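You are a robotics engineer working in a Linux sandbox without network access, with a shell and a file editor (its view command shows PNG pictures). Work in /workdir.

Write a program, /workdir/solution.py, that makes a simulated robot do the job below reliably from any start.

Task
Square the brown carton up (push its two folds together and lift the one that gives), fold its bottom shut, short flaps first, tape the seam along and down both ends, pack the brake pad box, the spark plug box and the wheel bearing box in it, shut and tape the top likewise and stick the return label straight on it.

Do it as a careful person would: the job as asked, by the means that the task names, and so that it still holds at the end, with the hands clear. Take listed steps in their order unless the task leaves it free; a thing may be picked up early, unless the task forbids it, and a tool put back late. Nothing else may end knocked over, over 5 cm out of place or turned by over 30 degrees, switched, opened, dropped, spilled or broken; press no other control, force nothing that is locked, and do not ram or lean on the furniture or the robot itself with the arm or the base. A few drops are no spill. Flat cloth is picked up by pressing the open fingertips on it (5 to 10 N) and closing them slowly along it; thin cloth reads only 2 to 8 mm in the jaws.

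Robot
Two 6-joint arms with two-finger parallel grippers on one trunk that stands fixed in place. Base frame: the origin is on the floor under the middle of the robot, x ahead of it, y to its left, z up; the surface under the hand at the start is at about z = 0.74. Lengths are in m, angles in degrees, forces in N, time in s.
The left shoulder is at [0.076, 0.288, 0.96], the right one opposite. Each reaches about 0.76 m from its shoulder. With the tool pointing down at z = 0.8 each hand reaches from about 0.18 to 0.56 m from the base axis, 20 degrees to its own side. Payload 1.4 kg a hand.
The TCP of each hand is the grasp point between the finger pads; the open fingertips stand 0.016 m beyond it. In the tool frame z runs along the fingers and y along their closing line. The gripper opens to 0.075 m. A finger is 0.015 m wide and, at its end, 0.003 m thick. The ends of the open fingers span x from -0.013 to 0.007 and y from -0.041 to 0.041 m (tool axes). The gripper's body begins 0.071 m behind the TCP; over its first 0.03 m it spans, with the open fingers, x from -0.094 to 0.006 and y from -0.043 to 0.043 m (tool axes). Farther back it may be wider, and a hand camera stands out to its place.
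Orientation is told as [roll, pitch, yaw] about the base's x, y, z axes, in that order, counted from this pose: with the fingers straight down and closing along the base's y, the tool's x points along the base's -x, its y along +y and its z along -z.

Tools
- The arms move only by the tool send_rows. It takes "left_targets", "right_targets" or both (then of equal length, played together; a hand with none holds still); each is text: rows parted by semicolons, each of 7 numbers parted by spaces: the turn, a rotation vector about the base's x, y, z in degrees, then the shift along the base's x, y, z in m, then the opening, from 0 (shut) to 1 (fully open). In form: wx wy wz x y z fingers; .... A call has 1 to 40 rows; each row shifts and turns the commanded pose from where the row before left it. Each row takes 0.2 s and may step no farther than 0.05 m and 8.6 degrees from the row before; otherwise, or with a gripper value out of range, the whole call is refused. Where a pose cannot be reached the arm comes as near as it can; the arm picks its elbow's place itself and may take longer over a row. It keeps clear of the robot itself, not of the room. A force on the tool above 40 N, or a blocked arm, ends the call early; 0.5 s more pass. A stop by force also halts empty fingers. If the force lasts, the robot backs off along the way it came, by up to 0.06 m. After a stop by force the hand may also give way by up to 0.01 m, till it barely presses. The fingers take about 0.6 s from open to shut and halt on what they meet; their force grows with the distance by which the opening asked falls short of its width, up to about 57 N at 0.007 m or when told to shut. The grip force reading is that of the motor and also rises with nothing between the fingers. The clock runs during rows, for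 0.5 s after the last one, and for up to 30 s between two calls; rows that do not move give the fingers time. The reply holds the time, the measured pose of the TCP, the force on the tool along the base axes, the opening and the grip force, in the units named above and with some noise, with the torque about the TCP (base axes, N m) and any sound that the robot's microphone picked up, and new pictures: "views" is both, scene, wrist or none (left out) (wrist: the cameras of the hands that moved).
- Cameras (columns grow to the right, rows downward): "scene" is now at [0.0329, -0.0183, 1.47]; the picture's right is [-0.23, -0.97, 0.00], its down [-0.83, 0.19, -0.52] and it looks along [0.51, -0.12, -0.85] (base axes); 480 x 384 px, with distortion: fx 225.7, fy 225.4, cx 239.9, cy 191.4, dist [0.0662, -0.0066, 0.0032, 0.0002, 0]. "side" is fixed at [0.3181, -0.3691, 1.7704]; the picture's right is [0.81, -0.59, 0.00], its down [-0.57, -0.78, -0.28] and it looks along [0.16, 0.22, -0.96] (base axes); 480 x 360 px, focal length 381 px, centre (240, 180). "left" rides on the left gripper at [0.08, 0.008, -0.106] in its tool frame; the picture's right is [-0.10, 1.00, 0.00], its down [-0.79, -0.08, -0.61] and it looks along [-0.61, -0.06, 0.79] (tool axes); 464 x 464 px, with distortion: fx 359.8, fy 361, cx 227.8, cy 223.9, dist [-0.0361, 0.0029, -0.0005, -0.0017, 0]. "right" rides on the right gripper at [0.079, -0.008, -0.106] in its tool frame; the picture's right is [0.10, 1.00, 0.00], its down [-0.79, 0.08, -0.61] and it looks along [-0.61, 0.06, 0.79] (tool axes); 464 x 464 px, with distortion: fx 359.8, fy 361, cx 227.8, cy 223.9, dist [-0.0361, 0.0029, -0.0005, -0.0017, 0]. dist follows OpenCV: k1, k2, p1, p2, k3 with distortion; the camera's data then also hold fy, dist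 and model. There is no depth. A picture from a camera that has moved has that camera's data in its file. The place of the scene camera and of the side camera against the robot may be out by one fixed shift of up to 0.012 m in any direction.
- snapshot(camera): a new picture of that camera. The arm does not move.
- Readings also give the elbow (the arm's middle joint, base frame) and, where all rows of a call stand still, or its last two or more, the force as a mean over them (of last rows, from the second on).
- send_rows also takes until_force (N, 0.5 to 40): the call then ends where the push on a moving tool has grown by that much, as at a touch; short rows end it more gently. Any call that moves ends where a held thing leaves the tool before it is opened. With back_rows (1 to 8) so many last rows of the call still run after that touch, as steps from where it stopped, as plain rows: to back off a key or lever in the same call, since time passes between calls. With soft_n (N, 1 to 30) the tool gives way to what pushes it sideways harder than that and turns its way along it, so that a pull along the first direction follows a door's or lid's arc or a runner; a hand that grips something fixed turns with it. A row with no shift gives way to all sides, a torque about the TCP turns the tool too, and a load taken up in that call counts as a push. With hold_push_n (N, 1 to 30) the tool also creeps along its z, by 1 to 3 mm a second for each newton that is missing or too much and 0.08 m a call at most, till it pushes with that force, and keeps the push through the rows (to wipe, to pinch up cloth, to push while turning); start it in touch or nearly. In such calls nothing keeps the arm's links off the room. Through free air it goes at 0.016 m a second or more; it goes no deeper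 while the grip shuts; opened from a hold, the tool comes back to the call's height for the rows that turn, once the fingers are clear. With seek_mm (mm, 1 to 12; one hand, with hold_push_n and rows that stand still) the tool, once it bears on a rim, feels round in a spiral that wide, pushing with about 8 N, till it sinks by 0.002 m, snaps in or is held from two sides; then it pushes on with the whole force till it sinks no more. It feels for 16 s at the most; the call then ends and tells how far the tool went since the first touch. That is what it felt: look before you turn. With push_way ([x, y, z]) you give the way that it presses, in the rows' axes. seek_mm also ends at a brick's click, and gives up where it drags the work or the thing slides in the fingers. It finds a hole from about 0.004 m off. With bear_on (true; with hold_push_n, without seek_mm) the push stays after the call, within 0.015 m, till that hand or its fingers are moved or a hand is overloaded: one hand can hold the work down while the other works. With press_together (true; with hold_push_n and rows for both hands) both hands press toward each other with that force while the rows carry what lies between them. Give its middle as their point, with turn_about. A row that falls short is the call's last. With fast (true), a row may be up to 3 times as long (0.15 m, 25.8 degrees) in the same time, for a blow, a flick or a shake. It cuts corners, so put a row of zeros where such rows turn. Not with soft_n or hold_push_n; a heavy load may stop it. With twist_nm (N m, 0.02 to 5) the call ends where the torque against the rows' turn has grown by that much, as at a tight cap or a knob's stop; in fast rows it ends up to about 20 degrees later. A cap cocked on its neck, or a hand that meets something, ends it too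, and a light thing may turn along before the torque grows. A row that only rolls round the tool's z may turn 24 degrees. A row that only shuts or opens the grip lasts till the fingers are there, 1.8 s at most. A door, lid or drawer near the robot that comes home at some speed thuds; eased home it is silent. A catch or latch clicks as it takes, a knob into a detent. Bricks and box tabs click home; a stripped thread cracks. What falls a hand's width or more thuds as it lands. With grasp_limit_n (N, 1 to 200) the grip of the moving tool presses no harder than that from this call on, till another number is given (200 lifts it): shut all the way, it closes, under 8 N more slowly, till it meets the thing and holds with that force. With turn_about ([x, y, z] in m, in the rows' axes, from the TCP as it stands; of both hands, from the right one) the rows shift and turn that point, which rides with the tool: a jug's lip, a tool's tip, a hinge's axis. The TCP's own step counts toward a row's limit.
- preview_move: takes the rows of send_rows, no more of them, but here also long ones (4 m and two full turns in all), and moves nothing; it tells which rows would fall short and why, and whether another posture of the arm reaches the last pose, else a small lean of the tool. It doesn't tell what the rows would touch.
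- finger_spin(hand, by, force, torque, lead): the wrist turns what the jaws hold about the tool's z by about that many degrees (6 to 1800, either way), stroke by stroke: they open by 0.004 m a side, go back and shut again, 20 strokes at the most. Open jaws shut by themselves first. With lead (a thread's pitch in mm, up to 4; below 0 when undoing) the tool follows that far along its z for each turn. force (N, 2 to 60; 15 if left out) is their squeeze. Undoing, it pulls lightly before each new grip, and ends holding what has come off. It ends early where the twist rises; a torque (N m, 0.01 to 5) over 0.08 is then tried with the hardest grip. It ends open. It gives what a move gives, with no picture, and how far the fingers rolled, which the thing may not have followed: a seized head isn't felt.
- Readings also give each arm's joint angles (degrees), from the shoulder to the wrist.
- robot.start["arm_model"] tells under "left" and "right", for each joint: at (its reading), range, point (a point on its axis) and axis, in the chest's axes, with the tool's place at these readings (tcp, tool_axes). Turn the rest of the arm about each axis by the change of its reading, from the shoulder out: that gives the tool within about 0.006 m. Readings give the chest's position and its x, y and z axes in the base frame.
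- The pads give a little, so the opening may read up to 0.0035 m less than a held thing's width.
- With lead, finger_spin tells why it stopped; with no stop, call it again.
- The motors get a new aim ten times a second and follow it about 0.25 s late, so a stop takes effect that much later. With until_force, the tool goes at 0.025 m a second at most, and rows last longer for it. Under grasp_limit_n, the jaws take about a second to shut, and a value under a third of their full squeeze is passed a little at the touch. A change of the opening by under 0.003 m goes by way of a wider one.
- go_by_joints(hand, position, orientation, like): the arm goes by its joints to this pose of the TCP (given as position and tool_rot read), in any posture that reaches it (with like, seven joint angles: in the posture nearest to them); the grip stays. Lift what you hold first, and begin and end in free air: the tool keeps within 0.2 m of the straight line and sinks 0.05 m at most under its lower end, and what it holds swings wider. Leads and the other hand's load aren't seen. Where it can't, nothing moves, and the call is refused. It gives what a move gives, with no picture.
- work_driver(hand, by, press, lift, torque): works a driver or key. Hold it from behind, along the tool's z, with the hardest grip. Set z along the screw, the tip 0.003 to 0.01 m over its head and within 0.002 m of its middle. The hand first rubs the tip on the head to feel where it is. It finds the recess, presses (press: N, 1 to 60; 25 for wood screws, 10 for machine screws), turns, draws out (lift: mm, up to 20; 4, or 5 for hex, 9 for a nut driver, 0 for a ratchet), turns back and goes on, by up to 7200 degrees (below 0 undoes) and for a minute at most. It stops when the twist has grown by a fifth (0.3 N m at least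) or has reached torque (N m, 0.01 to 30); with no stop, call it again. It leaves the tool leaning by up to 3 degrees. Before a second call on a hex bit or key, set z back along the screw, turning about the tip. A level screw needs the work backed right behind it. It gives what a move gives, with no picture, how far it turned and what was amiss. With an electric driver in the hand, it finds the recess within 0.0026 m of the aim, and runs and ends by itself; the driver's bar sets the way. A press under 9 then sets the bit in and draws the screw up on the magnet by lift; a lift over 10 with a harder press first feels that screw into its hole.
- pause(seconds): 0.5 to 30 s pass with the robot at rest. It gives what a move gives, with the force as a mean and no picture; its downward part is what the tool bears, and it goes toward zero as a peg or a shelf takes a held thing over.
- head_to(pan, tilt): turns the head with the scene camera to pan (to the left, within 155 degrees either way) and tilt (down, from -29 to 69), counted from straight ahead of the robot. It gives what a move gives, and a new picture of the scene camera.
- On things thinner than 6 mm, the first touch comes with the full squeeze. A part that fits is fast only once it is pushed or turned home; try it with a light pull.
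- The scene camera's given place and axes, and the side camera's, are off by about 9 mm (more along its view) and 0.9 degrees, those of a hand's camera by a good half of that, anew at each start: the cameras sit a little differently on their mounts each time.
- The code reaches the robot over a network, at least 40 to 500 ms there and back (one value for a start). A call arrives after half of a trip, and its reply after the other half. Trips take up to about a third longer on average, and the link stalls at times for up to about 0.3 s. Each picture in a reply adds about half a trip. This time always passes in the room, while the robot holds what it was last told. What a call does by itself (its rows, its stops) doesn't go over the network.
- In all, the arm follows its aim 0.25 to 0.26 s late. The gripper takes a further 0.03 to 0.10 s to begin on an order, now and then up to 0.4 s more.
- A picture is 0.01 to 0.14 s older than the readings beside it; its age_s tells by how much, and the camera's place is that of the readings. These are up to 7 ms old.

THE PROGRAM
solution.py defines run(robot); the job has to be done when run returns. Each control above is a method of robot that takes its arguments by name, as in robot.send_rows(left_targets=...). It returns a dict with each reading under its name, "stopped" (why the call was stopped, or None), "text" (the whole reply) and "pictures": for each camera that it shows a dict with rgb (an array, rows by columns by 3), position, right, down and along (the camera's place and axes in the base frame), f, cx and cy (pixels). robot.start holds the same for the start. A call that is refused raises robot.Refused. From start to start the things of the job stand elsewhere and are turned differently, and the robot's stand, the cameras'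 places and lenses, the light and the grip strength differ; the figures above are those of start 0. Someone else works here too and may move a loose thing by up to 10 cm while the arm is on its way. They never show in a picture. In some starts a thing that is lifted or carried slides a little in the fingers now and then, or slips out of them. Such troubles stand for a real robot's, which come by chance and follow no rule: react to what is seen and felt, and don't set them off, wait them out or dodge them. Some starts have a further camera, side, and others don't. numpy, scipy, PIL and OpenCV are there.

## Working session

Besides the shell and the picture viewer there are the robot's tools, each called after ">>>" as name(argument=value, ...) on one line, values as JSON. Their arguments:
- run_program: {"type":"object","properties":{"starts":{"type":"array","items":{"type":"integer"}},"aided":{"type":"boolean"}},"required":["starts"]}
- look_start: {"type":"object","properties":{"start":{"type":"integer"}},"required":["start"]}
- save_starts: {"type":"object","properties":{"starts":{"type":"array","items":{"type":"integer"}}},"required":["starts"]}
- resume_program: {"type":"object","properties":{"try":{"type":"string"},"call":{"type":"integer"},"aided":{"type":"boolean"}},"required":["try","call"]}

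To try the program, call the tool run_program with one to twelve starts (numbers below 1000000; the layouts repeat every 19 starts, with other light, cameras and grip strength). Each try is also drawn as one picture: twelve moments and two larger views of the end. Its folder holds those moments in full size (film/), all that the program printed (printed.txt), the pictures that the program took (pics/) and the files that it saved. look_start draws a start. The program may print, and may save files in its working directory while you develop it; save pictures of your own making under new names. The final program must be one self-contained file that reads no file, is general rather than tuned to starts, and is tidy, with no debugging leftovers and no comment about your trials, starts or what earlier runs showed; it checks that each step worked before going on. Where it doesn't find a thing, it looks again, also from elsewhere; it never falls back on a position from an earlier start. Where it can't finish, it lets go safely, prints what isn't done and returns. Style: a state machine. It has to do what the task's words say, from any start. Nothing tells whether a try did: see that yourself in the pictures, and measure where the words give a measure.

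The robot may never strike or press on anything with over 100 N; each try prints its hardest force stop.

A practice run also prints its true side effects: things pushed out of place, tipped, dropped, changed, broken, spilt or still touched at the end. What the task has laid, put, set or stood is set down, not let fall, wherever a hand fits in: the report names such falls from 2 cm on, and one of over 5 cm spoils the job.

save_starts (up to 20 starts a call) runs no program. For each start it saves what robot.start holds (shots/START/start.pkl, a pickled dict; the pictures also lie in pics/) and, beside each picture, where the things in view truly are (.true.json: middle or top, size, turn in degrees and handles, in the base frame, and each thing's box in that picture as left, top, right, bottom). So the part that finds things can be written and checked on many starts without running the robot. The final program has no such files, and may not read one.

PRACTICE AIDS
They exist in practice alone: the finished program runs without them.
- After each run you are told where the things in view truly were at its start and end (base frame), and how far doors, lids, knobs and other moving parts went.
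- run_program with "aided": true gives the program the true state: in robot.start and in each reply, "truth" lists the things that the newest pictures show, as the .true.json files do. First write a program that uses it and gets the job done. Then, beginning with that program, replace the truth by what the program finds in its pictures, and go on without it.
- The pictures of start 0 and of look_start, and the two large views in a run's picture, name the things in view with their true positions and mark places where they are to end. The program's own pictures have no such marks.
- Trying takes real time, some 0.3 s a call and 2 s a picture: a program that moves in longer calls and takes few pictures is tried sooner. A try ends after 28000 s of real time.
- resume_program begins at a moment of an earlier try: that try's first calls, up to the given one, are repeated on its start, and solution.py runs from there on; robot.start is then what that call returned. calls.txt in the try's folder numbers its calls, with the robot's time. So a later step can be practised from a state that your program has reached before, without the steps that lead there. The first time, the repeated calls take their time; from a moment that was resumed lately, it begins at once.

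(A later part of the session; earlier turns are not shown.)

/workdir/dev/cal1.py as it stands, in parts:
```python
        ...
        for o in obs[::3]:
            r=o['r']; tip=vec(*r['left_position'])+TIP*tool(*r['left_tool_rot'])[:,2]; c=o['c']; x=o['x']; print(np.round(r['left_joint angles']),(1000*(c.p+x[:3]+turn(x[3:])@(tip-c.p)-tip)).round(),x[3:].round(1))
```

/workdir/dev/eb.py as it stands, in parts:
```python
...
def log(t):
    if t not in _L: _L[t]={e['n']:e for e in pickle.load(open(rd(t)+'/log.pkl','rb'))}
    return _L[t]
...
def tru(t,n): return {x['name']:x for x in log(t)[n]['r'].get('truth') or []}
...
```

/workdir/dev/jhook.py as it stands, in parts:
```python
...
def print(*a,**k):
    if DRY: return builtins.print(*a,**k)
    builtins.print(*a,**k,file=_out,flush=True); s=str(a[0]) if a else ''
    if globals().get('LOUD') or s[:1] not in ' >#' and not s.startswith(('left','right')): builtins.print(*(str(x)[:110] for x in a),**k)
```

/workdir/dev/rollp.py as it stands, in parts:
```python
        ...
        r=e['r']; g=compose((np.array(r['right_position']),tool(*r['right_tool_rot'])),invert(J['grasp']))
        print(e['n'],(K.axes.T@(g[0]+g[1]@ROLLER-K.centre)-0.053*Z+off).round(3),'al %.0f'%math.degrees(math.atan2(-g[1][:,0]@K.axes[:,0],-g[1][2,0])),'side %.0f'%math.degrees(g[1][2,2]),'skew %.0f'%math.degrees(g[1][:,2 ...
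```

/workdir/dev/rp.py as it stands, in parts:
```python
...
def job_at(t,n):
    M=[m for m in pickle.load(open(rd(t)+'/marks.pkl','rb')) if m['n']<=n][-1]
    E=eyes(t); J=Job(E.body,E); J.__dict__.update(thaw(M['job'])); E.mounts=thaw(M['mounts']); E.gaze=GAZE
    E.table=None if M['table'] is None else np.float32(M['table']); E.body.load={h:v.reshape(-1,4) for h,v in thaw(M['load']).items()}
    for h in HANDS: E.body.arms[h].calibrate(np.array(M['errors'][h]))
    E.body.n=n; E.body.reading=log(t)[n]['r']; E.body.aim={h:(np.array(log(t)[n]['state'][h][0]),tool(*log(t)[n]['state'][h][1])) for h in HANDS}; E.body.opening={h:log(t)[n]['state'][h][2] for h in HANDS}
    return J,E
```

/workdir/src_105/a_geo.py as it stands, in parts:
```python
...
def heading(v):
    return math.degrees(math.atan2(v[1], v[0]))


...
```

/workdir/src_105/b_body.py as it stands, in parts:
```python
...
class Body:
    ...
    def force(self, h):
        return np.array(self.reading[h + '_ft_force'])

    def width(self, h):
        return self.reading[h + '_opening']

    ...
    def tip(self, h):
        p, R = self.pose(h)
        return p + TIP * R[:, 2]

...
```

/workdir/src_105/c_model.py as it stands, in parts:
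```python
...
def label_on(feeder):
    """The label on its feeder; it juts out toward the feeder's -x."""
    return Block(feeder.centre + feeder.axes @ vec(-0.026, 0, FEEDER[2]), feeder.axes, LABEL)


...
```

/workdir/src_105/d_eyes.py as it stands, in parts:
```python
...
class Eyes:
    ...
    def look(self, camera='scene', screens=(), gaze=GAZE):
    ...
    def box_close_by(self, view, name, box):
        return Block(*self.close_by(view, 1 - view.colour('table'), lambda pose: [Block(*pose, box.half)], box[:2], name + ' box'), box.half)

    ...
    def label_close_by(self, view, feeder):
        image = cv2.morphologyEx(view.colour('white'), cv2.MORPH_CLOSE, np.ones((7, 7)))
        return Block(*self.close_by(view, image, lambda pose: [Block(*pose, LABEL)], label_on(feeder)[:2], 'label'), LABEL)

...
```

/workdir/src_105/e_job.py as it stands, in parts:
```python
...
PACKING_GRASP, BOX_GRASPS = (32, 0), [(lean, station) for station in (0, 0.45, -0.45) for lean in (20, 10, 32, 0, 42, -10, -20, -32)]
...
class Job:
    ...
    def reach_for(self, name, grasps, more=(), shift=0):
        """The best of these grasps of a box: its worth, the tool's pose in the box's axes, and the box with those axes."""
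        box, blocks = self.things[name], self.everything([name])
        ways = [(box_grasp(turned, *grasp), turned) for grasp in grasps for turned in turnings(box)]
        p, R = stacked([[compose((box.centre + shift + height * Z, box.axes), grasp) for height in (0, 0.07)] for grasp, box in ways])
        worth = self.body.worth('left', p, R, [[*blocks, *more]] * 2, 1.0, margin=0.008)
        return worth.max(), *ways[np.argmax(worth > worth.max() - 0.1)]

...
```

View /workdir/v/a.png

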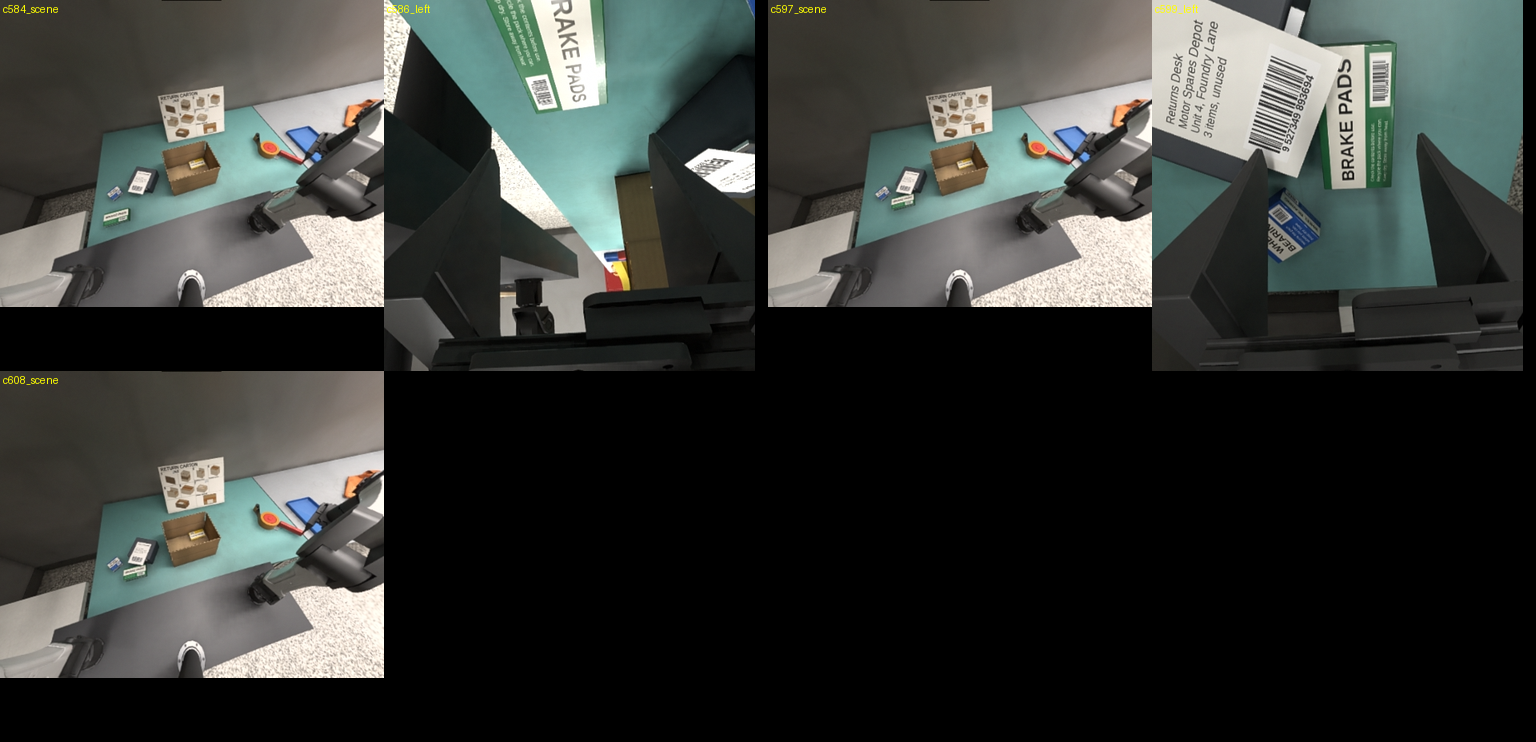

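```bash
cd /workdir; python3 - <<'E'
exec(open('/workdir/dev/rp.py').read())
t='105_start61'
J,E=job_at(t,597); L=log(t)
print(J.things['brake'].centre,heading(J.things['brake'].axes[:,0]),J.things['feeder'].centre,heading(J.things['feeder'].axes[:,0]))
w,g,box=J.reach_for('brake',[PACKING_GRASP]); print('worth',w,J.reach_for('brake',BOX_GRASPS)[0])
for n in range(586,604):
    E.body.reading=L[n]['r']; print(n,L[n]['name'],E.body.tip('left').round(3),E.body.force('left').round(),E.body.width('left'))
v=look(E,599,'left')
b2=E.box_close_by(v,'brake',box); print(b2.centre,heading(b2.axes[:,0]))
J.things['brake']=b2; print(J.reach_for('brake',[PACKING_GRASP])[0])
lab=E.label_close_by(v,J.things['feeder']); print(lab.centre,label_on(J.things['feeder']).centre)
for x in tru(t,597) if callable(tru) else []:
    print(x) if 'brake' in str(x) or 'feeder' in str(x) else None
E
grep -n "def box_close_by" -B2 -A22 src/d_eyes.py; grep -n "def close_by" -A22 src/d_eyes.py; grep -n "Trouble in" runs/105_start62/dev.txt | cut -c1-200; grep -n "Trouble in" runs/105_start64/dev.txt | cut -c1-250
```

```text
[0.3209 0.1919 0.757 ] -89.32232032743538 [0.4067 0.1309 0.7775] -29.483390811454267
worth -6.11120837381735 1.0
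586 snapshot [0.267 0.277 0.832] [0. 1. 1.] 0.0747
587 send_rows [0.261 0.277 0.807] [ 0. -1.  1.] 0.0747
588 send_rows [0.262 0.278 0.787] [ 0. -0.  1.] 0.0747
589 send_rows [0.266 0.278 0.767] [-0. -1.  1.] 0.0747
590 send_rows [0.261 0.277 0.754] [-0. -0.  0.] 0.0747
591 send_rows [0.259 0.277 0.747] [-1.  0.  0.] 0.0747
592 send_rows [0.261 0.278 0.746] [-0. -0.  1.] 0.0
593 send_rows [0.261 0.277 0.746] [ 0.  0. -0.] 0.0
594 send_rows [0.262 0.289 0.902] [ 0. -0. -1.] 0.0
595 send_rows [0.173 0.546 1.005] [-1. -2. -2.] 0.0
596 send_rows [0.173 0.545 1.005] [ 0. -2. -1.] 0.0
597 snapshot [0.173 0.545 1.005] [ 0. -2. -1.] 0.0
598 send_rows [0.319 0.185 0.838] [0. 0. 1.] 0.0752
599 snapshot [0.319 0.185 0.838] [0. 0. 1.] 0.0752
600 send_rows [0.32  0.213 0.81 ] [-2.  1.  4.] 0.0751
601 send_rows [0.319 0.213 0.807] [-7.  7. 22.] 0.0745
602 send_rows [0.319 0.212 0.808] [-2.  2.  6.] 0.0748
603 send_rows [0.319 0.212 0.809] [-3.  2.  5.] 0.0748
   close brake box [np.float64(0.75), np.float64(0.75)] -0.004
[0.3145 0.1934 0.7551] -92.99101526936484
-5.80607001576132
   close label [np.float64(0.71), np.float64(0.71)] -0.003
[0.3868 0.1491 0.8135] [0.3841 0.1437 0.815 ]
brake pad box
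246-        return best_match(found, 0.6, name)
247-
248:    def box_close_by(self, view, name, box):
249-        return Block(*self.close_by(view, 1 - view.colour('table'), lambda pose: [Block(*pose, box.half)], box[:2], name + ' box'), box.half)
250-
251-    def gun_close_by(self, view, gun):
252-        colour, parts = ('gun', gun_whole) if gun_roll(gun) % 180 else ('red', gun_red_parts)
253-        return self.close_by(view, view.colour(colour), parts, gun, 'tape gun')
254-
255-    def label_close_by(self, view, feeder):
256-        image = cv2.morphologyEx(view.colour('white'), cv2.MORPH_CLOSE, np.ones((7, 7)))
257-        return Block(*self.close_by(view, image, lambda pose: [Block(*pose, LABEL)], label_on(feeder)[:2], 'label'), LABEL)
258-
259-    def gun_in_hand(self, view, grasp):
260-        """The grasp as the hand's camera shows it: the gun may slide along its handle and pivot between the pads."""
261-        hand = self.body.pose('right')
262-
263-        def slid(x):
264-            return grasp[0] + x[:3], turn(vec(0, *x[3:])) @ grasp[1]
265-
266-        x, share = fit(view, view.colour('gun'), lambda x: gun_parts(compose(hand, invert(slid(x)))), (0.01, 0.002, 0.005, 1.2, 1.5), (80, 40, 16, 6), 2)
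267-        print('   in hand', x, round(share, 2))  # DEV
268-        if share < 0.5:
269-            raise Unseen('the tape gun has moved in the hand')
270-        return slid(x)
232:    def close_by(self, view, image, blocks_at, pose, name):
233-        """A thing's pose as a hand's camera sees it. Its size in the picture counts half toward its height."""
234-        found = []
235-        for reach in (0.035, 0.012):
236-            near = self.match(view, image, blocks_at, pose, reach, range(-12, 13, 6), 0.002)[0]
237-
238-            def moved(x):
239-                return near[0] + x[:3], yawed(x[3]) @ near[1]
240-
241-            x, share = fit(view, image, lambda x: blocks_at(moved(x)), (0.006, 0.006, 0.005, 3), (10, 6, 3), 1.8)
242-            found.append((moved(x * (0.5, 0.5, 0.5, 1)), share))
243-            if share > 0.85:
244-                break
245-        print('   close', name, [round(match[1], 2) for match in found], round(x[2], 3))  # DEV
246-        return best_match(found, 0.6, name)
247-
248-    def box_close_by(self, view, name, box):
249-        return Block(*self.close_by(view, 1 - view.colour('table'), lambda pose: [Block(*pose, box.half)], box[:2], name + ' box'), box.half)
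250-
251-    def gun_close_by(self, view, gun):
252-        colour, parts = ('gun', gun_whole) if gun_roll(gun) % 180 else ('red', gun_red_parts)
253-        return self.close_by(view, view.colour(colour), parts, gun, 'tape gun')
254-
51:Trouble in pack: the spark box is not seen ['box_close_by:1237', 'close_by:1234', 'best_match:1018'].
57:Trouble in pack: the spark box is not seen ['box_close_by:1237', 'close_by:1234', 'best_match:1018'].
63:Trouble in pack: the spark box is not seen ['box_close_by:1237', 'close_by:1234', 'best_match:1018'].
69:Trouble in pack: the spark box is not seen ['box_close_by:1237', 'close_by:1234', 'best_match:1018'].
17:Trouble in square: a move was cut short: stopped in row 12 (left hand): the arm was blocked (hand on something outside); the commanded pose is now the measured one ['square:1767', 'follow:2498', 'follow:314'].
55:Trouble in turn_over: a move was cut short: out of reach ['carry:1589', 'follow:2498', 'follow:314'].
60:Trouble in turn_over: a move was cut short: out of reach ['carry:1589', 'follow:2498', 'follow:314'].
65:Trouble in turn_over: a move was cut short: out of reach ['carry:1589', 'follow:2498', 'follow:314'].
```

```bash
cd /workdir; sed -n 46,78p runs/105_start62/dev.txt | cut -c1-170; sed -n 51,74p runs/105_start64/dev.txt | cut -c1-200; ls runs/105_start62 | grep -E "c3[0-9]._left" | head
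```

```text
   pinch ('left', 3, 30, 0.02, 28) 0.72
   K 323 [ 335 -147] 93 [2 2 1 4] | true [ 429 -142] -87 rw 88
## 323 pack
   pack spark [-2.52 -1.27 -0.02  0.62]
   close spark box [np.float64(0.38), np.float64(0.6)] -0.003
Trouble in pack: the spark box is not seen ['box_close_by:1237', 'close_by:1234', 'best_match:1018'].
## 325 recover
   K 329 [ 335 -148] 93 [2 2 1 4] | true [ 429 -142] -87 rw 88
## 329 pack
   pack spark [-2.52 -1.27 -0.02  0.62]
   close spark box [np.float64(0.37), np.float64(0.57)] -0.004
Trouble in pack: the spark box is not seen ['box_close_by:1237', 'close_by:1234', 'best_match:1018'].
## 331 recover
   K 335 [ 335 -148] 93 [2 2 1 4] | true [ 429 -142] -87 rw 88
## 335 pack
   pack spark [-2.52 -1.27 -0.02  0.62]
   close spark box [np.float64(0.36), np.float64(0.57)] -0.002
Trouble in pack: the spark box is not seen ['box_close_by:1237', 'close_by:1234', 'best_match:1018'].
## 337 recover
   K 341 [ 335 -148] 93 [2 2 1 4] | true [ 429 -142] -87 rw 88
## 341 pack
   pack spark [-2.52 -1.27 -0.02  0.62]
   close spark box [np.float64(0.36), np.float64(0.6)] -0.004
Trouble in pack: the spark box is not seen ['box_close_by:1237', 'close_by:1234', 'best_match:1018'].
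## 343 recover
   K 347 [ 335 -148] 93 [2 2 1 4] | true [ 429 -142] -87 rw 88
## 347 pack
   pack spark [-2.52 -1.27 -0.02  0.62]
   close spark box [np.float64(0.37), np.float64(0.62)] -0.004
   K 372 [ 335 -148] 93 [2 2 1 4] | true [ 429 -143] -87 rw 88
   pack brake [-2.52 -1.27 -0.02  0.65]
   close brake box [np.float64(0.89)] -0.005
   K 397 [ 336 -148] 93 [2 2 1 4] | true [ 429 -143] -87 rw 88
## 364 turn_over
   clasp [np.float64(0.8)] [(array([-0.91, -0.  , -0.42]), 0.65), (array([ 0.47, -0.57, -0.68]), 0)]
   K 376 [ 373 -183] 91 [90 90 90 90] | true [ 280 -189] -90 rw 88 rbf 94 fbf 90 bbf 90
   clasp [np.float64(-5.06), np.float64(0.6)] [(array([-0.81,  0.55,  0.2 ]), 0), (array([0.57, 0.77, 0.28]), 0)]
Trouble in turn_over: a move was cut short: out of reach ['carry:1589', 'follow:2498', 'follow:314'].
## 383 recover
   K 393 [ 326 -144] 104 [0 0 0 0] | true [ 235 -169] -76 rw 88 rbf 94 fbf 90
## 393 turn_over
   clasp [np.float64(-5.05), np.float64(0.48), np.float64(0.36), np.float64(0.33)] [(array([-0.81,  0.38,  0.45]), 0), (array([0.57, 0.77, 0.28]), 0)]
Trouble in turn_over: a move was cut short: out of reach ['carry:1589', 'follow:2498', 'follow:314'].
## 399 recover
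   K 408 [ 315 -125] 108 [0 0 0 0] | true [ 225 -157] -72 rw 88 rbf 94 fbf 90
## 408 turn_over
   clasp [np.float64(-5.05), np.float64(0.58)] [(array([-0.81,  0.38,  0.45]), 0), (array([0.47, 0.83, 0.3 ]), 0)]
Trouble in turn_over: a move was cut short: out of reach ['carry:1589', 'follow:2498', 'follow:314'].
## 414 recover
   K 422 [ 300 -119] 111 [0 0 0 0] | true [ 212 -150] -71 rw 88 rbf 94 fbf 90
## 422 turn_over
   clasp [np.float64(-5.08), np.float64(0.48), np.float64(0.38), np.float64(0.42)] [(array([-0.81,  0.38,  0.45]), 0), (array([0.57, 0.77, 0.28]), 0)]
   K 436 [ 378 -158] 92 [0 0 0 0] | true [ 373 -162] -89 rw 88
   pinch ('left', 3, 30, 0.02, 28) 0.72
   K 449 [ 354 -108] 97 [3 3 0 3] | true [ 434 -102] -84 rw 88
## 449 pack
   pack spark [-2.52 -1.27 -0.02  0.63]
c325_left.png
c331_left.png
c337_left.png
c343_left.png
c349_left.png
c374_left.png
c399_left.png
```

```bash
cd /workdir; python3 - <<'E'
exec(open('/workdir/dev/rp.py').read())
t='105_start64'; L=log(t)
for n in (380,381,382,383,398,399,413,414):
    r=L[n]['r']; tx=r['text']; i=tx.find('out of reach')
    print(n,L[n]['name'],r['left_joint angles'],r['right_joint angles'],r['left_ft_force'],r['right_ft_force'], tx[max(i-12,0):i+330].replace('\n',' ') if i>=0 else '')
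t='105_start62'
J,E=job_at(t,323)
print({n:b.centre.round(3) for n,b in J.things.items()})
E
sed -n 1,120p src/d_view.py; python3 dev/mont.py 3 1 runs/105_start62/c323_scene.png runs/105_start62/c325_left.png runs/105_start64/c393_scene.png
```

```text
380 send_rows [49.0, 11.5, 0.0, 156.4, -68.2, 81.8, 16.2] [-44.9, -8.7, 0.0, 154.0, 12.0, 19.6, -51.1] [-1.0, 2.0, 2.0] [-0.4, -2.7, 0.3] 
381 send_rows [50.4, 12.6, 0.0, 154.6, -68.2, 83.3, 16.5] [-43.2, -11.3, 0.0, 156.7, 6.3, 19.7, -46.0] [-0.2, 2.2, 2.5] [0.1, -2.1, -0.7] 
382 send_rows [51.9, 13.1, 0.0, 152.9, -68.6, 83.3, 17.2] [-41.4, -13.3, 0.0, 159.2, 3.4, 18.9, -42.1] [0.0, 4.7, 0.8] [0.6, -5.8, -2.1]  right hand out of reach, approached as far as the arm can: row 3 (row 3: the arm would meet the robot's body; short by 0.004 m and 1.0 degrees) left joints allow a turn about the tool's z of: [120.0, -90.0] right joints allow a turn about the tool's z of: [0.0, -80.0] chest position: [-0.0, -0.0001, 0.96] chest axes: [[1.0, 0.0, 0.0], [0.0
383 send_rows [52.2, 13.3, 0.0, 152.3, -68.3, 83.3, 17.2] [-41.4, -13.3, 0.0, 159.2, 2.5, 19.3, -42.0] [-1.0, 7.6, 0.3] [1.3, -5.9, -1.0]  right hand out of reach, approached as far as the arm can: row 1 (row 1: the arm would meet the robot's body; short by 0.011 m and 3.0 degrees) left joints allow a turn about the tool's z of: [120.0, -90.0] right joints allow a turn about the tool's z of: [0.0, -80.0] chest position: [-0.0, -0.0001, 0.96] chest axes: [[1.0, 0.0, 0.0], [0.0
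398 send_rows [59.5, -10.2, 0.0, 158.8, -34.5, 95.2, 48.9] [-39.2, -5.1, 0.0, 148.4, 34.4, 17.6, -73.7] [-0.6, 1.5, 1.3] [0.1, -1.0, -0.2] 
399 send_rows [60.3, -8.0, 0.0, 156.4, -37.3, 95.2, 49.4] [-37.4, -8.1, 0.0, 151.2, 30.2, 16.7, -68.8] [-1.7, 6.9, 0.1] [2.1, -6.3, -0.9]  right hand out of reach, approached as far as the arm can: row 4 (row 4: the arm would meet the robot's body; short by 0.01 m and 2.0 degrees) left joints allow a turn about the tool's z of: [170.0, -60.0] right joints allow a turn about the tool's z of: [0.0, -50.0] chest position: [-0.0, -0.0001, 0.96] chest axes: [[1.0, 0.0, 0.0], [0.0,
413 send_rows [65.6, -15.7, 0.0, 162.3, -31.6, 104.4, 53.9] [-33.4, -16.6, 0.0, 158.3, 12.4, 20.9, -50.7] [0.4, 2.1, 0.2] [0.2, -2.1, 0.2] 
414 send_rows [66.0, -13.9, 0.0, 160.5, -34.2, 104.3, 54.2] [-32.4, -18.5, 0.0, 160.4, 11.5, 20.2, -48.7] [-0.8, 5.7, 0.5] [1.6, -4.2, -1.6]  right hand out of reach, approached as far as the arm can: row 3 (row 3: the arm would meet the robot's body; short by 0.012 m and 3.0 degrees) left joints allow a turn about the tool's z of: [180.0, -60.0] right joints allow a turn about the tool's z of: [0.0, -70.0] chest position: [-0.0, -0.0001, 0.96] chest axes: [[1.0, 0.0, 0.0], [0.0
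{'stand': array([ 0.784, -0.195,  0.847]), 'feeder': array([0.497, 0.081, 0.778]), 'spark': array([0.398, 0.236, 0.753]), 'bearing': array([0.517, 0.216, 0.752]), 'brake': array([0.304, 0.252, 0.757])}


# ---------------------------------------------------------------- pictures

def cube_edges(count):
    """Points along the edges of the cube from -1 to 1, and the axis along which each edge runs."""
    steps = np.linspace(-1, 1, 2 * count + 1)[1::2]
    points = [np.roll((t, a, b), k) for k in range(3) for a in (1, -1) for b in (1, -1) for t in steps]
    return np.array(points), np.repeat(np.eye(3, dtype=bool), 4 * count, axis=0)


CUBE, CUBE_RUN = cube_edges(14)
TEAL = np.float32([100, 141, 137])
Contour = namedtuple('Contour', 'owner local pixel normal rim')
Contour.__doc__ = """Points on the visible edges of blocks; normals point outward, and on the rim the background lies beyond."""


def pierced(origin, rays, blocks):
    """How far each ray runs, in its own lengths, before it meets one of the blocks."""
    first = np.full(len(rays), np.inf)
    for block in blocks:
        way = rays @ block.axes + 1e-12
        middle, half = (block.centre - origin) @ block.axes / way, block.half / np.abs(way)
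        near, far = (middle - half).max(-1), (middle + half).min(-1)
        first = np.where((near < far) & (near > 0), np.minimum(first, near), first)
    return first


def on_blocks(blocks, owner, local):
    centres, axes, halves = (np.array(part)[owner] for part in zip(*blocks))
    return centres + np.einsum('nij,nj->ni', axes, local * halves)


class View:
    """A picture, its camera's pose (axes: right, down, along), and what stood in the way when it was taken."""

    def __init__(self, picture):
        rgb = np.asarray(picture['rgb'], np.float32)
        r, g, b = np.moveaxis(rgb / (rgb.sum(-1, keepdims=True) + 30), -1, 0)
        table = (g - r > 0.06) & (np.abs(g - b) < 0.04)
        self.rgb = rgb * (TEAL / np.median(rgb[table], axis=0) if table.mean() > 0.02 else 1)
        self.focal, self.middle = vec(picture['f'], picture.get('fy', picture['f'])), vec(picture['cx'], picture['cy'])
        self.lens = np.array(picture.get('dist', [0] * 5), float)
        axes = np.array([picture[k] for k in ('right', 'down', 'along')], float).T
        self.pose = np.array(picture['position'], float), Rotation.from_matrix(axes).as_matrix()
        self.spheres, self.screens = np.zeros((0, 4)), []

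    def project(self, points):
        v = (points - self.pose[0]) @ self.pose[1]
        x, y = (np.clip(v[..., k] / np.maximum(v[..., 2], 1e-3), -2, 2) for k in (0, 1))
        r, k = x * x + y * y, self.lens
        gain = 1 + r * (k[0] + r * (k[1] + r * k[4]))
        return np.stack([x * gain + 2 * k[2] * x * y + k[3] * (r + 2 * x * x),
                         y * gain + 2 * k[3] * x * y + k[2] * (r + 2 * y * y)], -1) * self.focal + self.middle

    def rays(self, pixels):
        flat = cv2.undistortPoints(((pixels - self.middle) / self.focal).reshape(-1, 1, 2), np.eye(3), self.lens)
        return np.c_[flat[:, 0], np.ones(len(flat))] @ self.pose[1].T

    def on_level(self, pixels, z):
        rays = self.rays(np.asarray(pixels, float))
        return self.pose[0] + rays * (z - self.pose[0][2]) / rays[:, 2:]

    def sample(self, image, pixels):
        flat = pixels.reshape(-1, pixels.shape[-2], 2).astype(np.float32)
        values = cv2.remap(image, flat[..., 0], flat[..., 1], cv2.INTER_LINEAR, borderMode=cv2.BORDER_REPLICATE)
        return values.reshape(pixels.shape[:-1] + image.shape[2:])

    def sees(self, points, blocks=()):
        """Whether points lie in the picture, and behind neither the arms, the screens nor these blocks."""
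        rays, pixels = points - self.pose[0], self.project(points)
        far = np.linalg.norm(rays, axis=1)
        seen = (np.abs(pixels - self.middle) < self.middle - 4).all(1) & (rays @ self.pose[1][:, 2] > 0.5 * far)
        seen &= pierced(self.pose[0], rays, [*blocks, *self.screens]) > 1 - 0.002 / far
        offsets = self.spheres[:, :3] - self.pose[0]
        depth = (rays / far[:, None]) @ offsets.T
        behind_sphere = ((offsets ** 2).sum(1) - depth ** 2 < self.spheres[:, 3] ** 2) & (depth > 0) & (depth < far[:, None] + self.spheres[:, 3])
        return seen & ~behind_sphere.any(1)

    def contour(self, blocks, screens=()):
        owner, local, run = [], [], []
        for n, block in enumerate(blocks):
            facing = (CUBE * ((self.pose[0] - block.centre) @ block.axes) > block.half) & ~CUBE_RUN
            keep = (facing.sum(1) == 1) & (CUBE_RUN @ block.half > 0.006)
            owner += [n] * keep.sum()
            local.append(CUBE[keep])
            run.append(CUBE_RUN[keep] @ block.axes.T)
        owner, local, run = np.array(owner, int), np.vstack(local), np.vstack(run)
        points = on_blocks(blocks, owner, local)
        pixel = self.project(points)
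        normal = unit(self.project(points + 0.001 * run) - pixel + 1e-9)[:, ::-1] * (1, -1)
        normal *= np.sign((normal * (pixel - self.project(on_blocks(blocks, owner, 0.9 * local)))).sum(1))[:, None]
        rim = np.isinf(pierced(self.pose[0], self.rays(pixel + 2.5 * normal), blocks))
        seen = self.sees(points, [*blocks, *screens])
        return Contour(*(part[seen] for part in (owner, local, pixel, normal, rim)))

    def drops(self, image, contour, reach):
        """For each point of a contour: how far along its normal the image falls most steeply, and by how much."""
        offsets = np.arange(-reach - 2.5, reach + 2.6, 0.5)
        profile = self.sample(image, contour.pixel[:, None] + offsets[:, None] * contour.normal[:, None])
        fall, offsets = profile[:, :-4] - profile[:, 4:], offsets[2:-2]
        best = 3 + np.argmax((fall * (1 - 0.4 * (offsets / (reach + 1)) ** 2))[:, 3:-3], axis=1)
        around = np.take_along_axis(fall, best[:, None] + np.arange(-3, 4), 1)
        weight = np.maximum(around - 0.5 * around[:, 3:4], 0) + 1e-6
        return offsets[best] + 0.5 * (weight @ np.arange(-3, 4)) / weight.sum(1), around[:, 3]

    def edges(self, image, blocks, reach):
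        """The rim of the blocks, moved onto the edges that lie within reach of it in the image, and how many points it had."""
        contour = self.contour(blocks)
        contour = Contour(*(part[contour.rim] for part in contour))
        if not len(contour.rim):
            return contour, 0
        offset, fall = self.drops(image, contour, reach)
        found = contour._replace(pixel=contour.pixel + offset[:, None] * contour.normal)
        return Contour(*(part[fall > 0.2] for part in found)), len(fall)

    def misses(self, blocks, edges):
        """By how many pixels the blocks miss these edges."""
        return ((self.project(on_blocks(blocks, edges.owner, edges.local)) - edges.pixel) * edges.normal).sum(1)

(1440, 464)
```

View /workdir/v/a.png

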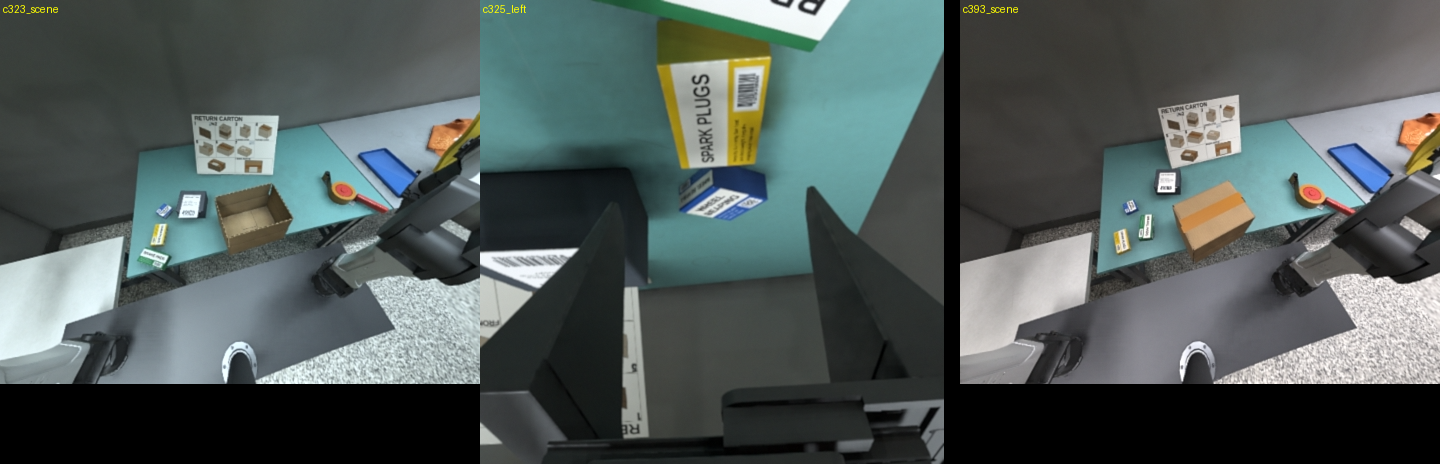

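```bash
cd /workdir; sed -n 120,234p src/d_view.py; sed -n 1,71p src/d_eyes.py; sed -n 140,231p src/d_eyes.py
```

```text
    def silhouette(self, blocks):
        mask = np.zeros(self.rgb.shape[:2], np.uint8)
        for block in blocks:
            pixels = self.project(block.centre + (np.sign(CUBE) * block.half) @ block.axes.T)
            cv2.fillConvexPoly(mask, cv2.convexHull(np.round(pixels * 16).astype(np.int32)), 1, shift=4)
        return mask

    def colour(self, name):
        """From 0 to 1, how much each pixel has the colour of that thing. The table serves as the measure of light."""
        r, g, b = np.moveaxis(self.rgb / (self.rgb.sum(-1, keepdims=True) + 30), -1, 0)
        return {'table': lambda: ramp(g - r, 0.04, 0.07) * ramp(np.abs(g - b - 0.01), 0.06, 0.035),
                'card': lambda: ramp(r - b, -0.06, 0.11),
                'warm': lambda: ramp(r - b, 0, 1),
                'red': lambda: ramp(r - 2 * g + b, 0.02, 0.2),
                'gun': lambda: ramp(r - g, 0.03, 0.14),
                'brake': lambda: ramp(np.minimum(g - b, g - r), 0.04, 0.08),
                'spark': lambda: ramp(np.minimum(g - b - 0.06, 0.35 - 2 * (r - g)), 0.07, 0.15),
                'bearing': lambda: ramp(b - g, 0.02, 0.08),
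                'white': lambda: ramp(self.rgb.min(-1), 100, 145) * ramp(np.abs(r - b), 0.09, 0.05),
                'dark': lambda: ramp(self.rgb.max(-1), 105, 80) * ramp(g - r, 0.07, 0.04)}[name]()

    def search(self, image, place, reach, turns):
        """The best match of the blocks place(x) to a patch in the image, over shifts within reach and these turns: its worth and x."""
        hidden, found = self.hidden(), []
        for degrees in turns:
            blocks = place(vec(0, 0, degrees))
            inside = self.silhouette(blocks)
            left, top, width, height = cv2.boundingRect(inside)
            if width < 3 or height < 3:
                continue
            centre = np.mean([block.centre for block in blocks], axis=0)
            scale = self.focal[0] / np.linalg.norm(centre - self.pose[0])
            rim, far = int(0.012 * scale) + 1, int(reach * scale) + 1
            inside = np.pad(inside[top:top + height, left:left + width], rim).astype(np.float32)
            around = cv2.dilate(inside, np.ones((2 * rim + 1,) * 2)) - inside
            patch = np.pad(np.where(hidden, np.float32(0.5), image), far + rim, constant_values=0.5)
            patch = patch[top:top + height + 2 * (far + rim), left:left + width + 2 * (far + rim)]
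            _, worth, _, spot = cv2.minMaxLoc(cv2.matchTemplate(patch, inside / inside.sum() - around / around.sum(), cv2.TM_CCORR))
            shift = self.on_level([self.project(centre) + spot - far], centre[2])[0] - centre
            found.append((worth, vec(shift[0], shift[1], degrees)))
        return max(found, key=lambda match: match[0], default=(0.0, np.zeros(3)))

    def hidden(self):
        """The pixels in which the arms or the screens stand before the table."""
        grid = np.mgrid[1:self.rgb.shape[1]:3, 1:self.rgb.shape[0]:3].T
        rays = self.rays(grid.reshape(-1, 2).astype(float))
        seen = self.sees(self.pose[0] + rays * (self.pose[0][2] - TABLE) / np.maximum(-rays[:, 2:], 0.1))
        return cv2.resize(np.uint8(seen.reshape(grid.shape[:2])), self.rgb.shape[1::-1], interpolation=cv2.INTER_NEAREST) == 0


class Shading:
    """Rates how well blocks explain where a picture shows card and how that is lit, round some given blocks."""

    def __init__(self, view, image, around):
        pixels = np.argwhere(cv2.dilate(view.silhouette(around), np.ones((3, 3))) & ~view.hidden())
        self.is_card, self.light = image[tuple(pixels.T)], np.log(view.rgb[tuple(pixels.T)].sum(-1) + 30)
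        self.origin, self.rays = view.pose[0], view.rays(pixels[:, ::-1].astype(float))

    def cast(self, blocks, behind=None):
        """For each pixel, the depth and the normal of the nearest face of these blocks and of an earlier cast."""
        depths, normals = behind or (np.full(len(self.rays), np.inf), 0 * self.rays)
        for block in blocks:
            depth = pierced(self.origin, self.rays, [block])
            spot = (self.origin + np.minimum(depth, 9)[:, None] * self.rays - block.centre) @ block.axes / block.half
            face = np.argmax(np.abs(spot), axis=1)
            normal = block.axes.T[face] * np.sign(spot[np.arange(len(face)), face])[:, None]
            depths, normals = np.minimum(depth, depths), np.where((depth < depths)[:, None], normal, normals)
        return depths, normals

    def cost(self, cast, rim):
        """Light depends on a face's normal, and fades below the height of the rim."""
        seen = np.isfinite(cast[0])
        both = seen & (self.is_card > 0.5)
        sunk, normal = np.minimum(self.origin[2] + cast[0][both] * self.rays[both, 2] - rim, 0)[:, None], cast[1][both]
        terms = np.c_[np.ones(both.sum()), normal, normal[:, 2:] * sunk, sunk]
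        weights = np.linalg.solve(terms.T @ terms + 1e-3 * np.eye(6), terms.T @ self.light[both])
        return (np.abs(self.is_card - seen).sum() + np.minimum(((terms @ weights - self.light[both]) / 0.4) ** 2, 1).sum()) / max(len(seen), 1)


def ramp(values, low, high):
    return np.clip((values - low) / (high - low), 0, 1)


def softened(misses, tolerance):
    """Residuals that count less and less beyond the tolerance."""
    return np.sign(misses) * np.sqrt(np.log1p((misses / tolerance) ** 2))


def fit(view, image, build, spread, reaches, slack=0.8):
    """The parameters x that lay the rim of the blocks build(x) on the edges in the image, and the share of it that then fits.

    spread holds how far each parameter is expected to lie from zero. build may also move the view.
    """
    x, spread = np.zeros(len(spread)), np.array(spread, float)
    for reach in reaches:
        edges, total = view.edges(image, build(x), reach)
        if len(edges.rim) < 10:
            return x * 0, 0.0
        x = least_squares(lambda x: np.r_[softened(view.misses(build(x), edges), max(slack, reach / 4)) / 2, x / spread],
                          x, x_scale=spread, max_nfev=8, ftol=1e-3).x
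    return x, (np.abs(view.misses(build(x), edges)) < 2 * slack).sum() / total


def fingertip(views, expected):
    """The pixel of a fingertip's end, from pictures that a hand's camera took of different backgrounds."""
    left, top = np.round(expected).astype(int) - 45
    window = np.percentile([view.rgb[top:top + 100, left:left + 90].max(-1) for view in views], 75, axis=0)
    window = cv2.resize(window, None, fx=4, fy=4, interpolation=cv2.INTER_LINEAR)
    count, labels, stats, _ = cv2.connectedComponentsWithStats((window < 0.62 * np.median(window[:120])).astype(np.uint8))
    fingers = [n for n in range(1, count) if stats[n, 1] > 0 and stats[n, 1] + stats[n, 3] == len(window) and stats[n, 4] > 1000]
    if not fingers:
        return None
    rows, columns = np.nonzero(labels == max(fingers, key=lambda n: stats[n, 3]))
    return vec(columns[rows < rows.min() + 10].mean(), rows.min()) / 4 - 0.4 + (left, top)


# ---------------------------------------------------------------- finding things

GAZE, OTHER_GAZES = (-15, 55), ((-45, 52), (15, 58))
FINGER_ENDS = np.array([(0.0052, side * 0.0392, TIP) for side in (1, -1)])
JOINT_DOUBT, JOINT_PLAY = np.radians((0.7, 0.8, 0.8, 1.5, 1.5, 3.0)), np.radians([0.25] * 6)
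HAND_CAMERA_DOUBT, HEAD_CAMERA_DOUBT = (0.005, 0.005, 0.01, 0.5, 0.5, 0.5), (0.008, 0.008, 0.012, 0.8, 0.8, 0.8)


class Unseen(Trouble):
    """A thing was not found in the pictures."""


def offset_pose(x):
    return x[:3], turn(x[3:])


def patches(mask, opening=1):
    """The pixels (column, row) of each patch in a mask, the largest patch first."""
    mask = cv2.morphologyEx(mask.astype(np.uint8), cv2.MORPH_OPEN, np.ones((opening,) * 2, np.uint8))
    count, labels, stats, _ = cv2.connectedComponentsWithStats(mask)
    return [np.argwhere(labels == n)[:, ::-1].astype(float) for n in 1 + np.argsort(-stats[1:, 4])[:12]]


def best_match(matches, least, name):
    """The best of some findings, each given with the share of its outline that fits the picture."""
    thing, share = max(matches, key=lambda match: match[1], default=(None, 0))
    if share < least:
        raise Unseen('the %s is not seen' % name)
    return thing


def moved_blank(blank, x):
    middle = blank_block(blank).centre * (1, 1, 0)
    return Blank(middle + vec(x[0], x[1], 0) + yawed(x[2]) @ (blank.fold - middle), yawed(x[2]) @ blank.axes, blank.angle + sum(x[3:]))


class Eyes:
    """Takes pictures with calibrated cameras and finds the things of the job in them."""

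    def __init__(self, body):
        self.body, self.gaze, self.table = body, None, None
        self.mounts = {camera: np.zeros(6) for camera in ('scene', *HANDS)}

    def look(self, camera='scene', screens=(), gaze=GAZE):
        body = self.body
        if camera == 'scene' and gaze != self.gaze:
            body.call('head_to', pan=gaze[0], tilt=gaze[1])
            self.gaze = gaze
        view = View(body.call('snapshot', camera=camera)['pictures'][camera])
        view.camera, view.given = camera, view.pose
        if camera in HANDS:
            view.angles = body.arms[camera].angles(*body.read_pose(camera))[0]
            view.drive = np.tanh((body.arms[camera].angles(*body.aim[camera])[0] - body.arms[camera].errors - view.angles) / 0.005)
            view.given = compose(invert(body.read_pose(camera)), view.pose)
        self.mount(view, self.mounts[camera], body.arms[camera].errors if camera in HANDS else None)
        for h in HANDS:
            cover = np.vstack([hand_spheres(body.width(h) / 0.075), body.load[h][:0 if h == camera else None]])
            centres, radii = body.arms[h].spheres(body.arms[h].angles(*body.pose(h))[0], cover)
            spheres = np.c_[centres, radii + 0.003]
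            view.spheres = np.vstack([view.spheres, spheres[np.linalg.norm(centres - view.pose[0], axis=1) > radii + 0.065]])
        view.screens = [DECK, *screens]
        return view

    def mount(self, view, offset, errors=None):
        """Set a view's pose for this offset of its camera and these errors of its arm's joints."""
        view.pose = compose(view.given, offset_pose(offset))
        if errors is not None:
            view.pose = compose(self.body.arms[view.camera].chain(view.angles + errors)[:2], view.pose)

        self.mounts['scene'], share = self.place_view(scene, blank_plates(moved_blank(blank, x[:4])), HEAD_CAMERA_DOUBT, (10, 5, 2))
        print('   calibrated', len(views), round(share, 2), (8 * residuals(x)[:-48].std()).round(1), sum(e[2] is None for e in ends))  # DEV
        if share < 0.6:
            raise Unseen('the cameras do not agree')

    def finger_ends(self, view, errors):
        p, R = self.body.arms[view.camera].chain(view.angles + errors)[:2]
        return p + FINGER_ENDS @ R.T

    # ------------------------------------------------------------ things on the table

    def find_table(self, view):
        """Note the corners of what is seen of the table."""
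        pixels = np.vstack([patch for patch in patches(view.colour('table') > 0.5, 3) if len(patch) > 300] or [np.zeros((0, 2))])
        if len(pixels) < 2000:
            raise Unseen('the table is not seen')
        self.table = cv2.convexHull(view.on_level(pixels, TABLE)[:, :2].astype(np.float32))

    def within_table(self, points):
        """How far inside the table's edge each point lies."""
        return np.array([cv2.pointPolygonTest(self.table, (float(x), float(y)), True) for x, y in np.reshape(points, (-1, 3))[:, :2]])

    def spots(self, view, mask, height, opening=1):
        """The patches of a mask that lie on the table, as points at that height above it."""
        found = [view.on_level(patch, TABLE + height) for patch in patches(mask & ~view.hidden(), opening)]
        return [points for points in found if self.within_table(points.mean(0))[0] > -0.03]

    def match(self, view, image, blocks_at, pose, reach, turns, slack=0.0015):
        """The pose near a given one at which some blocks cover a patch in the image, and how well they do."""
        worth, x = view.search(image, lambda x: blocks_at(nudged(pose, x)), reach, turns)
        pose, scale = nudged(pose, x), view.focal[0] / np.linalg.norm(pose[0] - view.pose[0])
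        x, share = fit(view, image, lambda x: blocks_at(nudged(pose, x)), (0.01, 0.01, 8),
                       [max(2, scale * k) for k in (0.012, 0.006, 0.003)], max(0.8, slack * scale))
        return nudged(pose, x), share

    def stand(self, view):
        white = view.colour('white')
        image = np.minimum(cv2.morphologyEx(white, cv2.MORPH_CLOSE, np.ones((21, 21))), np.maximum(white, 1 - view.colour('table')))
        for points in self.spots(view, white > 0.5, 0.13, 3):
            if len(points) > 400:
                pose, share = self.match(view, image, lambda pose: [sheet_on(standing(STAND, pose))], (points.mean(0), np.eye(3)), 0.12, range(-20, 21, 5), 0.006)
                if share > 0.4:
                    return sheet_on(standing(STAND, pose), 0.12)
        raise Unseen('the leaflet is not seen')

    def feeder(self, view):
        """The feeder is the dark thing on the table; the label on it tells its pose."""
        image, found = cv2.morphologyEx(view.colour('white'), cv2.MORPH_CLOSE, np.ones((3, 3))), []
        for points in self.spots(view, cv2.dilate(view.colour('dark'), np.ones((3, 3))) > 0.5, 0.06, 3):
            if len(points) > 60 and self.within_table(points.mean(0))[0] > 0.03:
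                found.append(self.match(view, image, lambda pose: [label_on(standing(FEEDER, pose))], (points.mean(0), np.eye(3)), 0.05, range(-70, 71, 7)))
        return standing(FEEDER, best_match(found, 0.65, 'label feeder'))

    def gun(self, view):
        """The tape gun, lying on either side or, failing that, standing on its edge."""
        spots = [points.mean(0) * (1, 1, 0) + TABLE * Z for points in self.spots(view, view.colour('red') > 0.5, 0.04, 2)[:2]]

        def matches(colour, parts, attitudes, height):
            return [self.match(view, view.colour(colour), parts, (spot + height * Z, axes), 0.15, range(0, 360, 6)) for spot in spots for axes in attitudes]

        with suppress(Unseen):
            return best_match(matches('red', gun_red_parts, GUN_ON_SIDE, 0.029), 0.7, 'tape gun')
        return best_match([(gun, (share + view.search(1 - view.colour('table'), lambda _: gun_whole(gun), 0, [0])[0]) / 2)
                           for gun, share in matches('gun', gun_whole, GUN_ON_EDGE, 0.057)], 0.62, 'tape gun')

    def box(self, view, name):
        """A box is what is not table and lies nearer to its own colour than to that of the other boxes."""
        far = {other: cv2.distanceTransform(np.uint8(cv2.erode(view.colour(other), np.ones((2, 2))) < 0.5), cv2.DIST_L2, 3) for other in BOXES}
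        image = (1 - view.colour('table')) * (far[name] <= np.min(list(far.values()), axis=0))
        found = [self.match(view, image, lambda pose: [standing(BOXES[name], pose)], (points.mean(0), np.eye(3)), 0.035, range(-90, 90, 9), 0.003)
                 for points in self.spots(view, view.colour(name) > 0.5, 0.015)[:3]]
        return standing(BOXES[name], best_match(found, 0.4, name + ' box'))

    def flat_blank(self, view):
        """The flat carton, wherever it lies. The slots between its flaps tell left from right."""
        image = view.colour('card') * ramp(view.colour('warm'), 0.3, 0.2)
        for points in self.spots(view, image > 0.9, 0, 3)[:1]:
            blank_at = lambda pose: Blank((pose[0] + pose[1][:, 0] * (LENGTH + WIDTH) / 2) * (1, 1, 0) + TABLE * Z, pose[1], 0.0)
            pose, share = self.match(view, image, lambda pose: blank_plates(blank_at(pose)), (points.mean(0), np.eye(3)), 0.08, range(0, 180, 6), 0.006)
            blanks = [blank_at((pose[0], yawed(half_turn) @ pose[1])) for half_turn in (0, 180)]
            slots = np.array([[(-WIDTH + dx, side * y, 0.008) for side in (1, -1) for y in np.linspace(0.065, 0.125, 8)] for dx in (-0.004, 0, 0.004)])
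            if share > 0.5:
                return min(blanks, key=lambda blank: view.sample(view.rgb[..., 0], view.project(blank.fold + slots @ blank.axes.T)).min(0).mean())
        raise Unseen('the flat carton is not seen')

    def has_left(self, view, blocks):
        """Whether the table shows where these blocks should be."""
        inside = cv2.erode(view.silhouette(blocks), np.ones((5, 5))) > 0
        return inside.any() and (view.colour('table')[inside] > 0.7).mean() > 0.04

    # ------------------------------------------------------------ close looks
```

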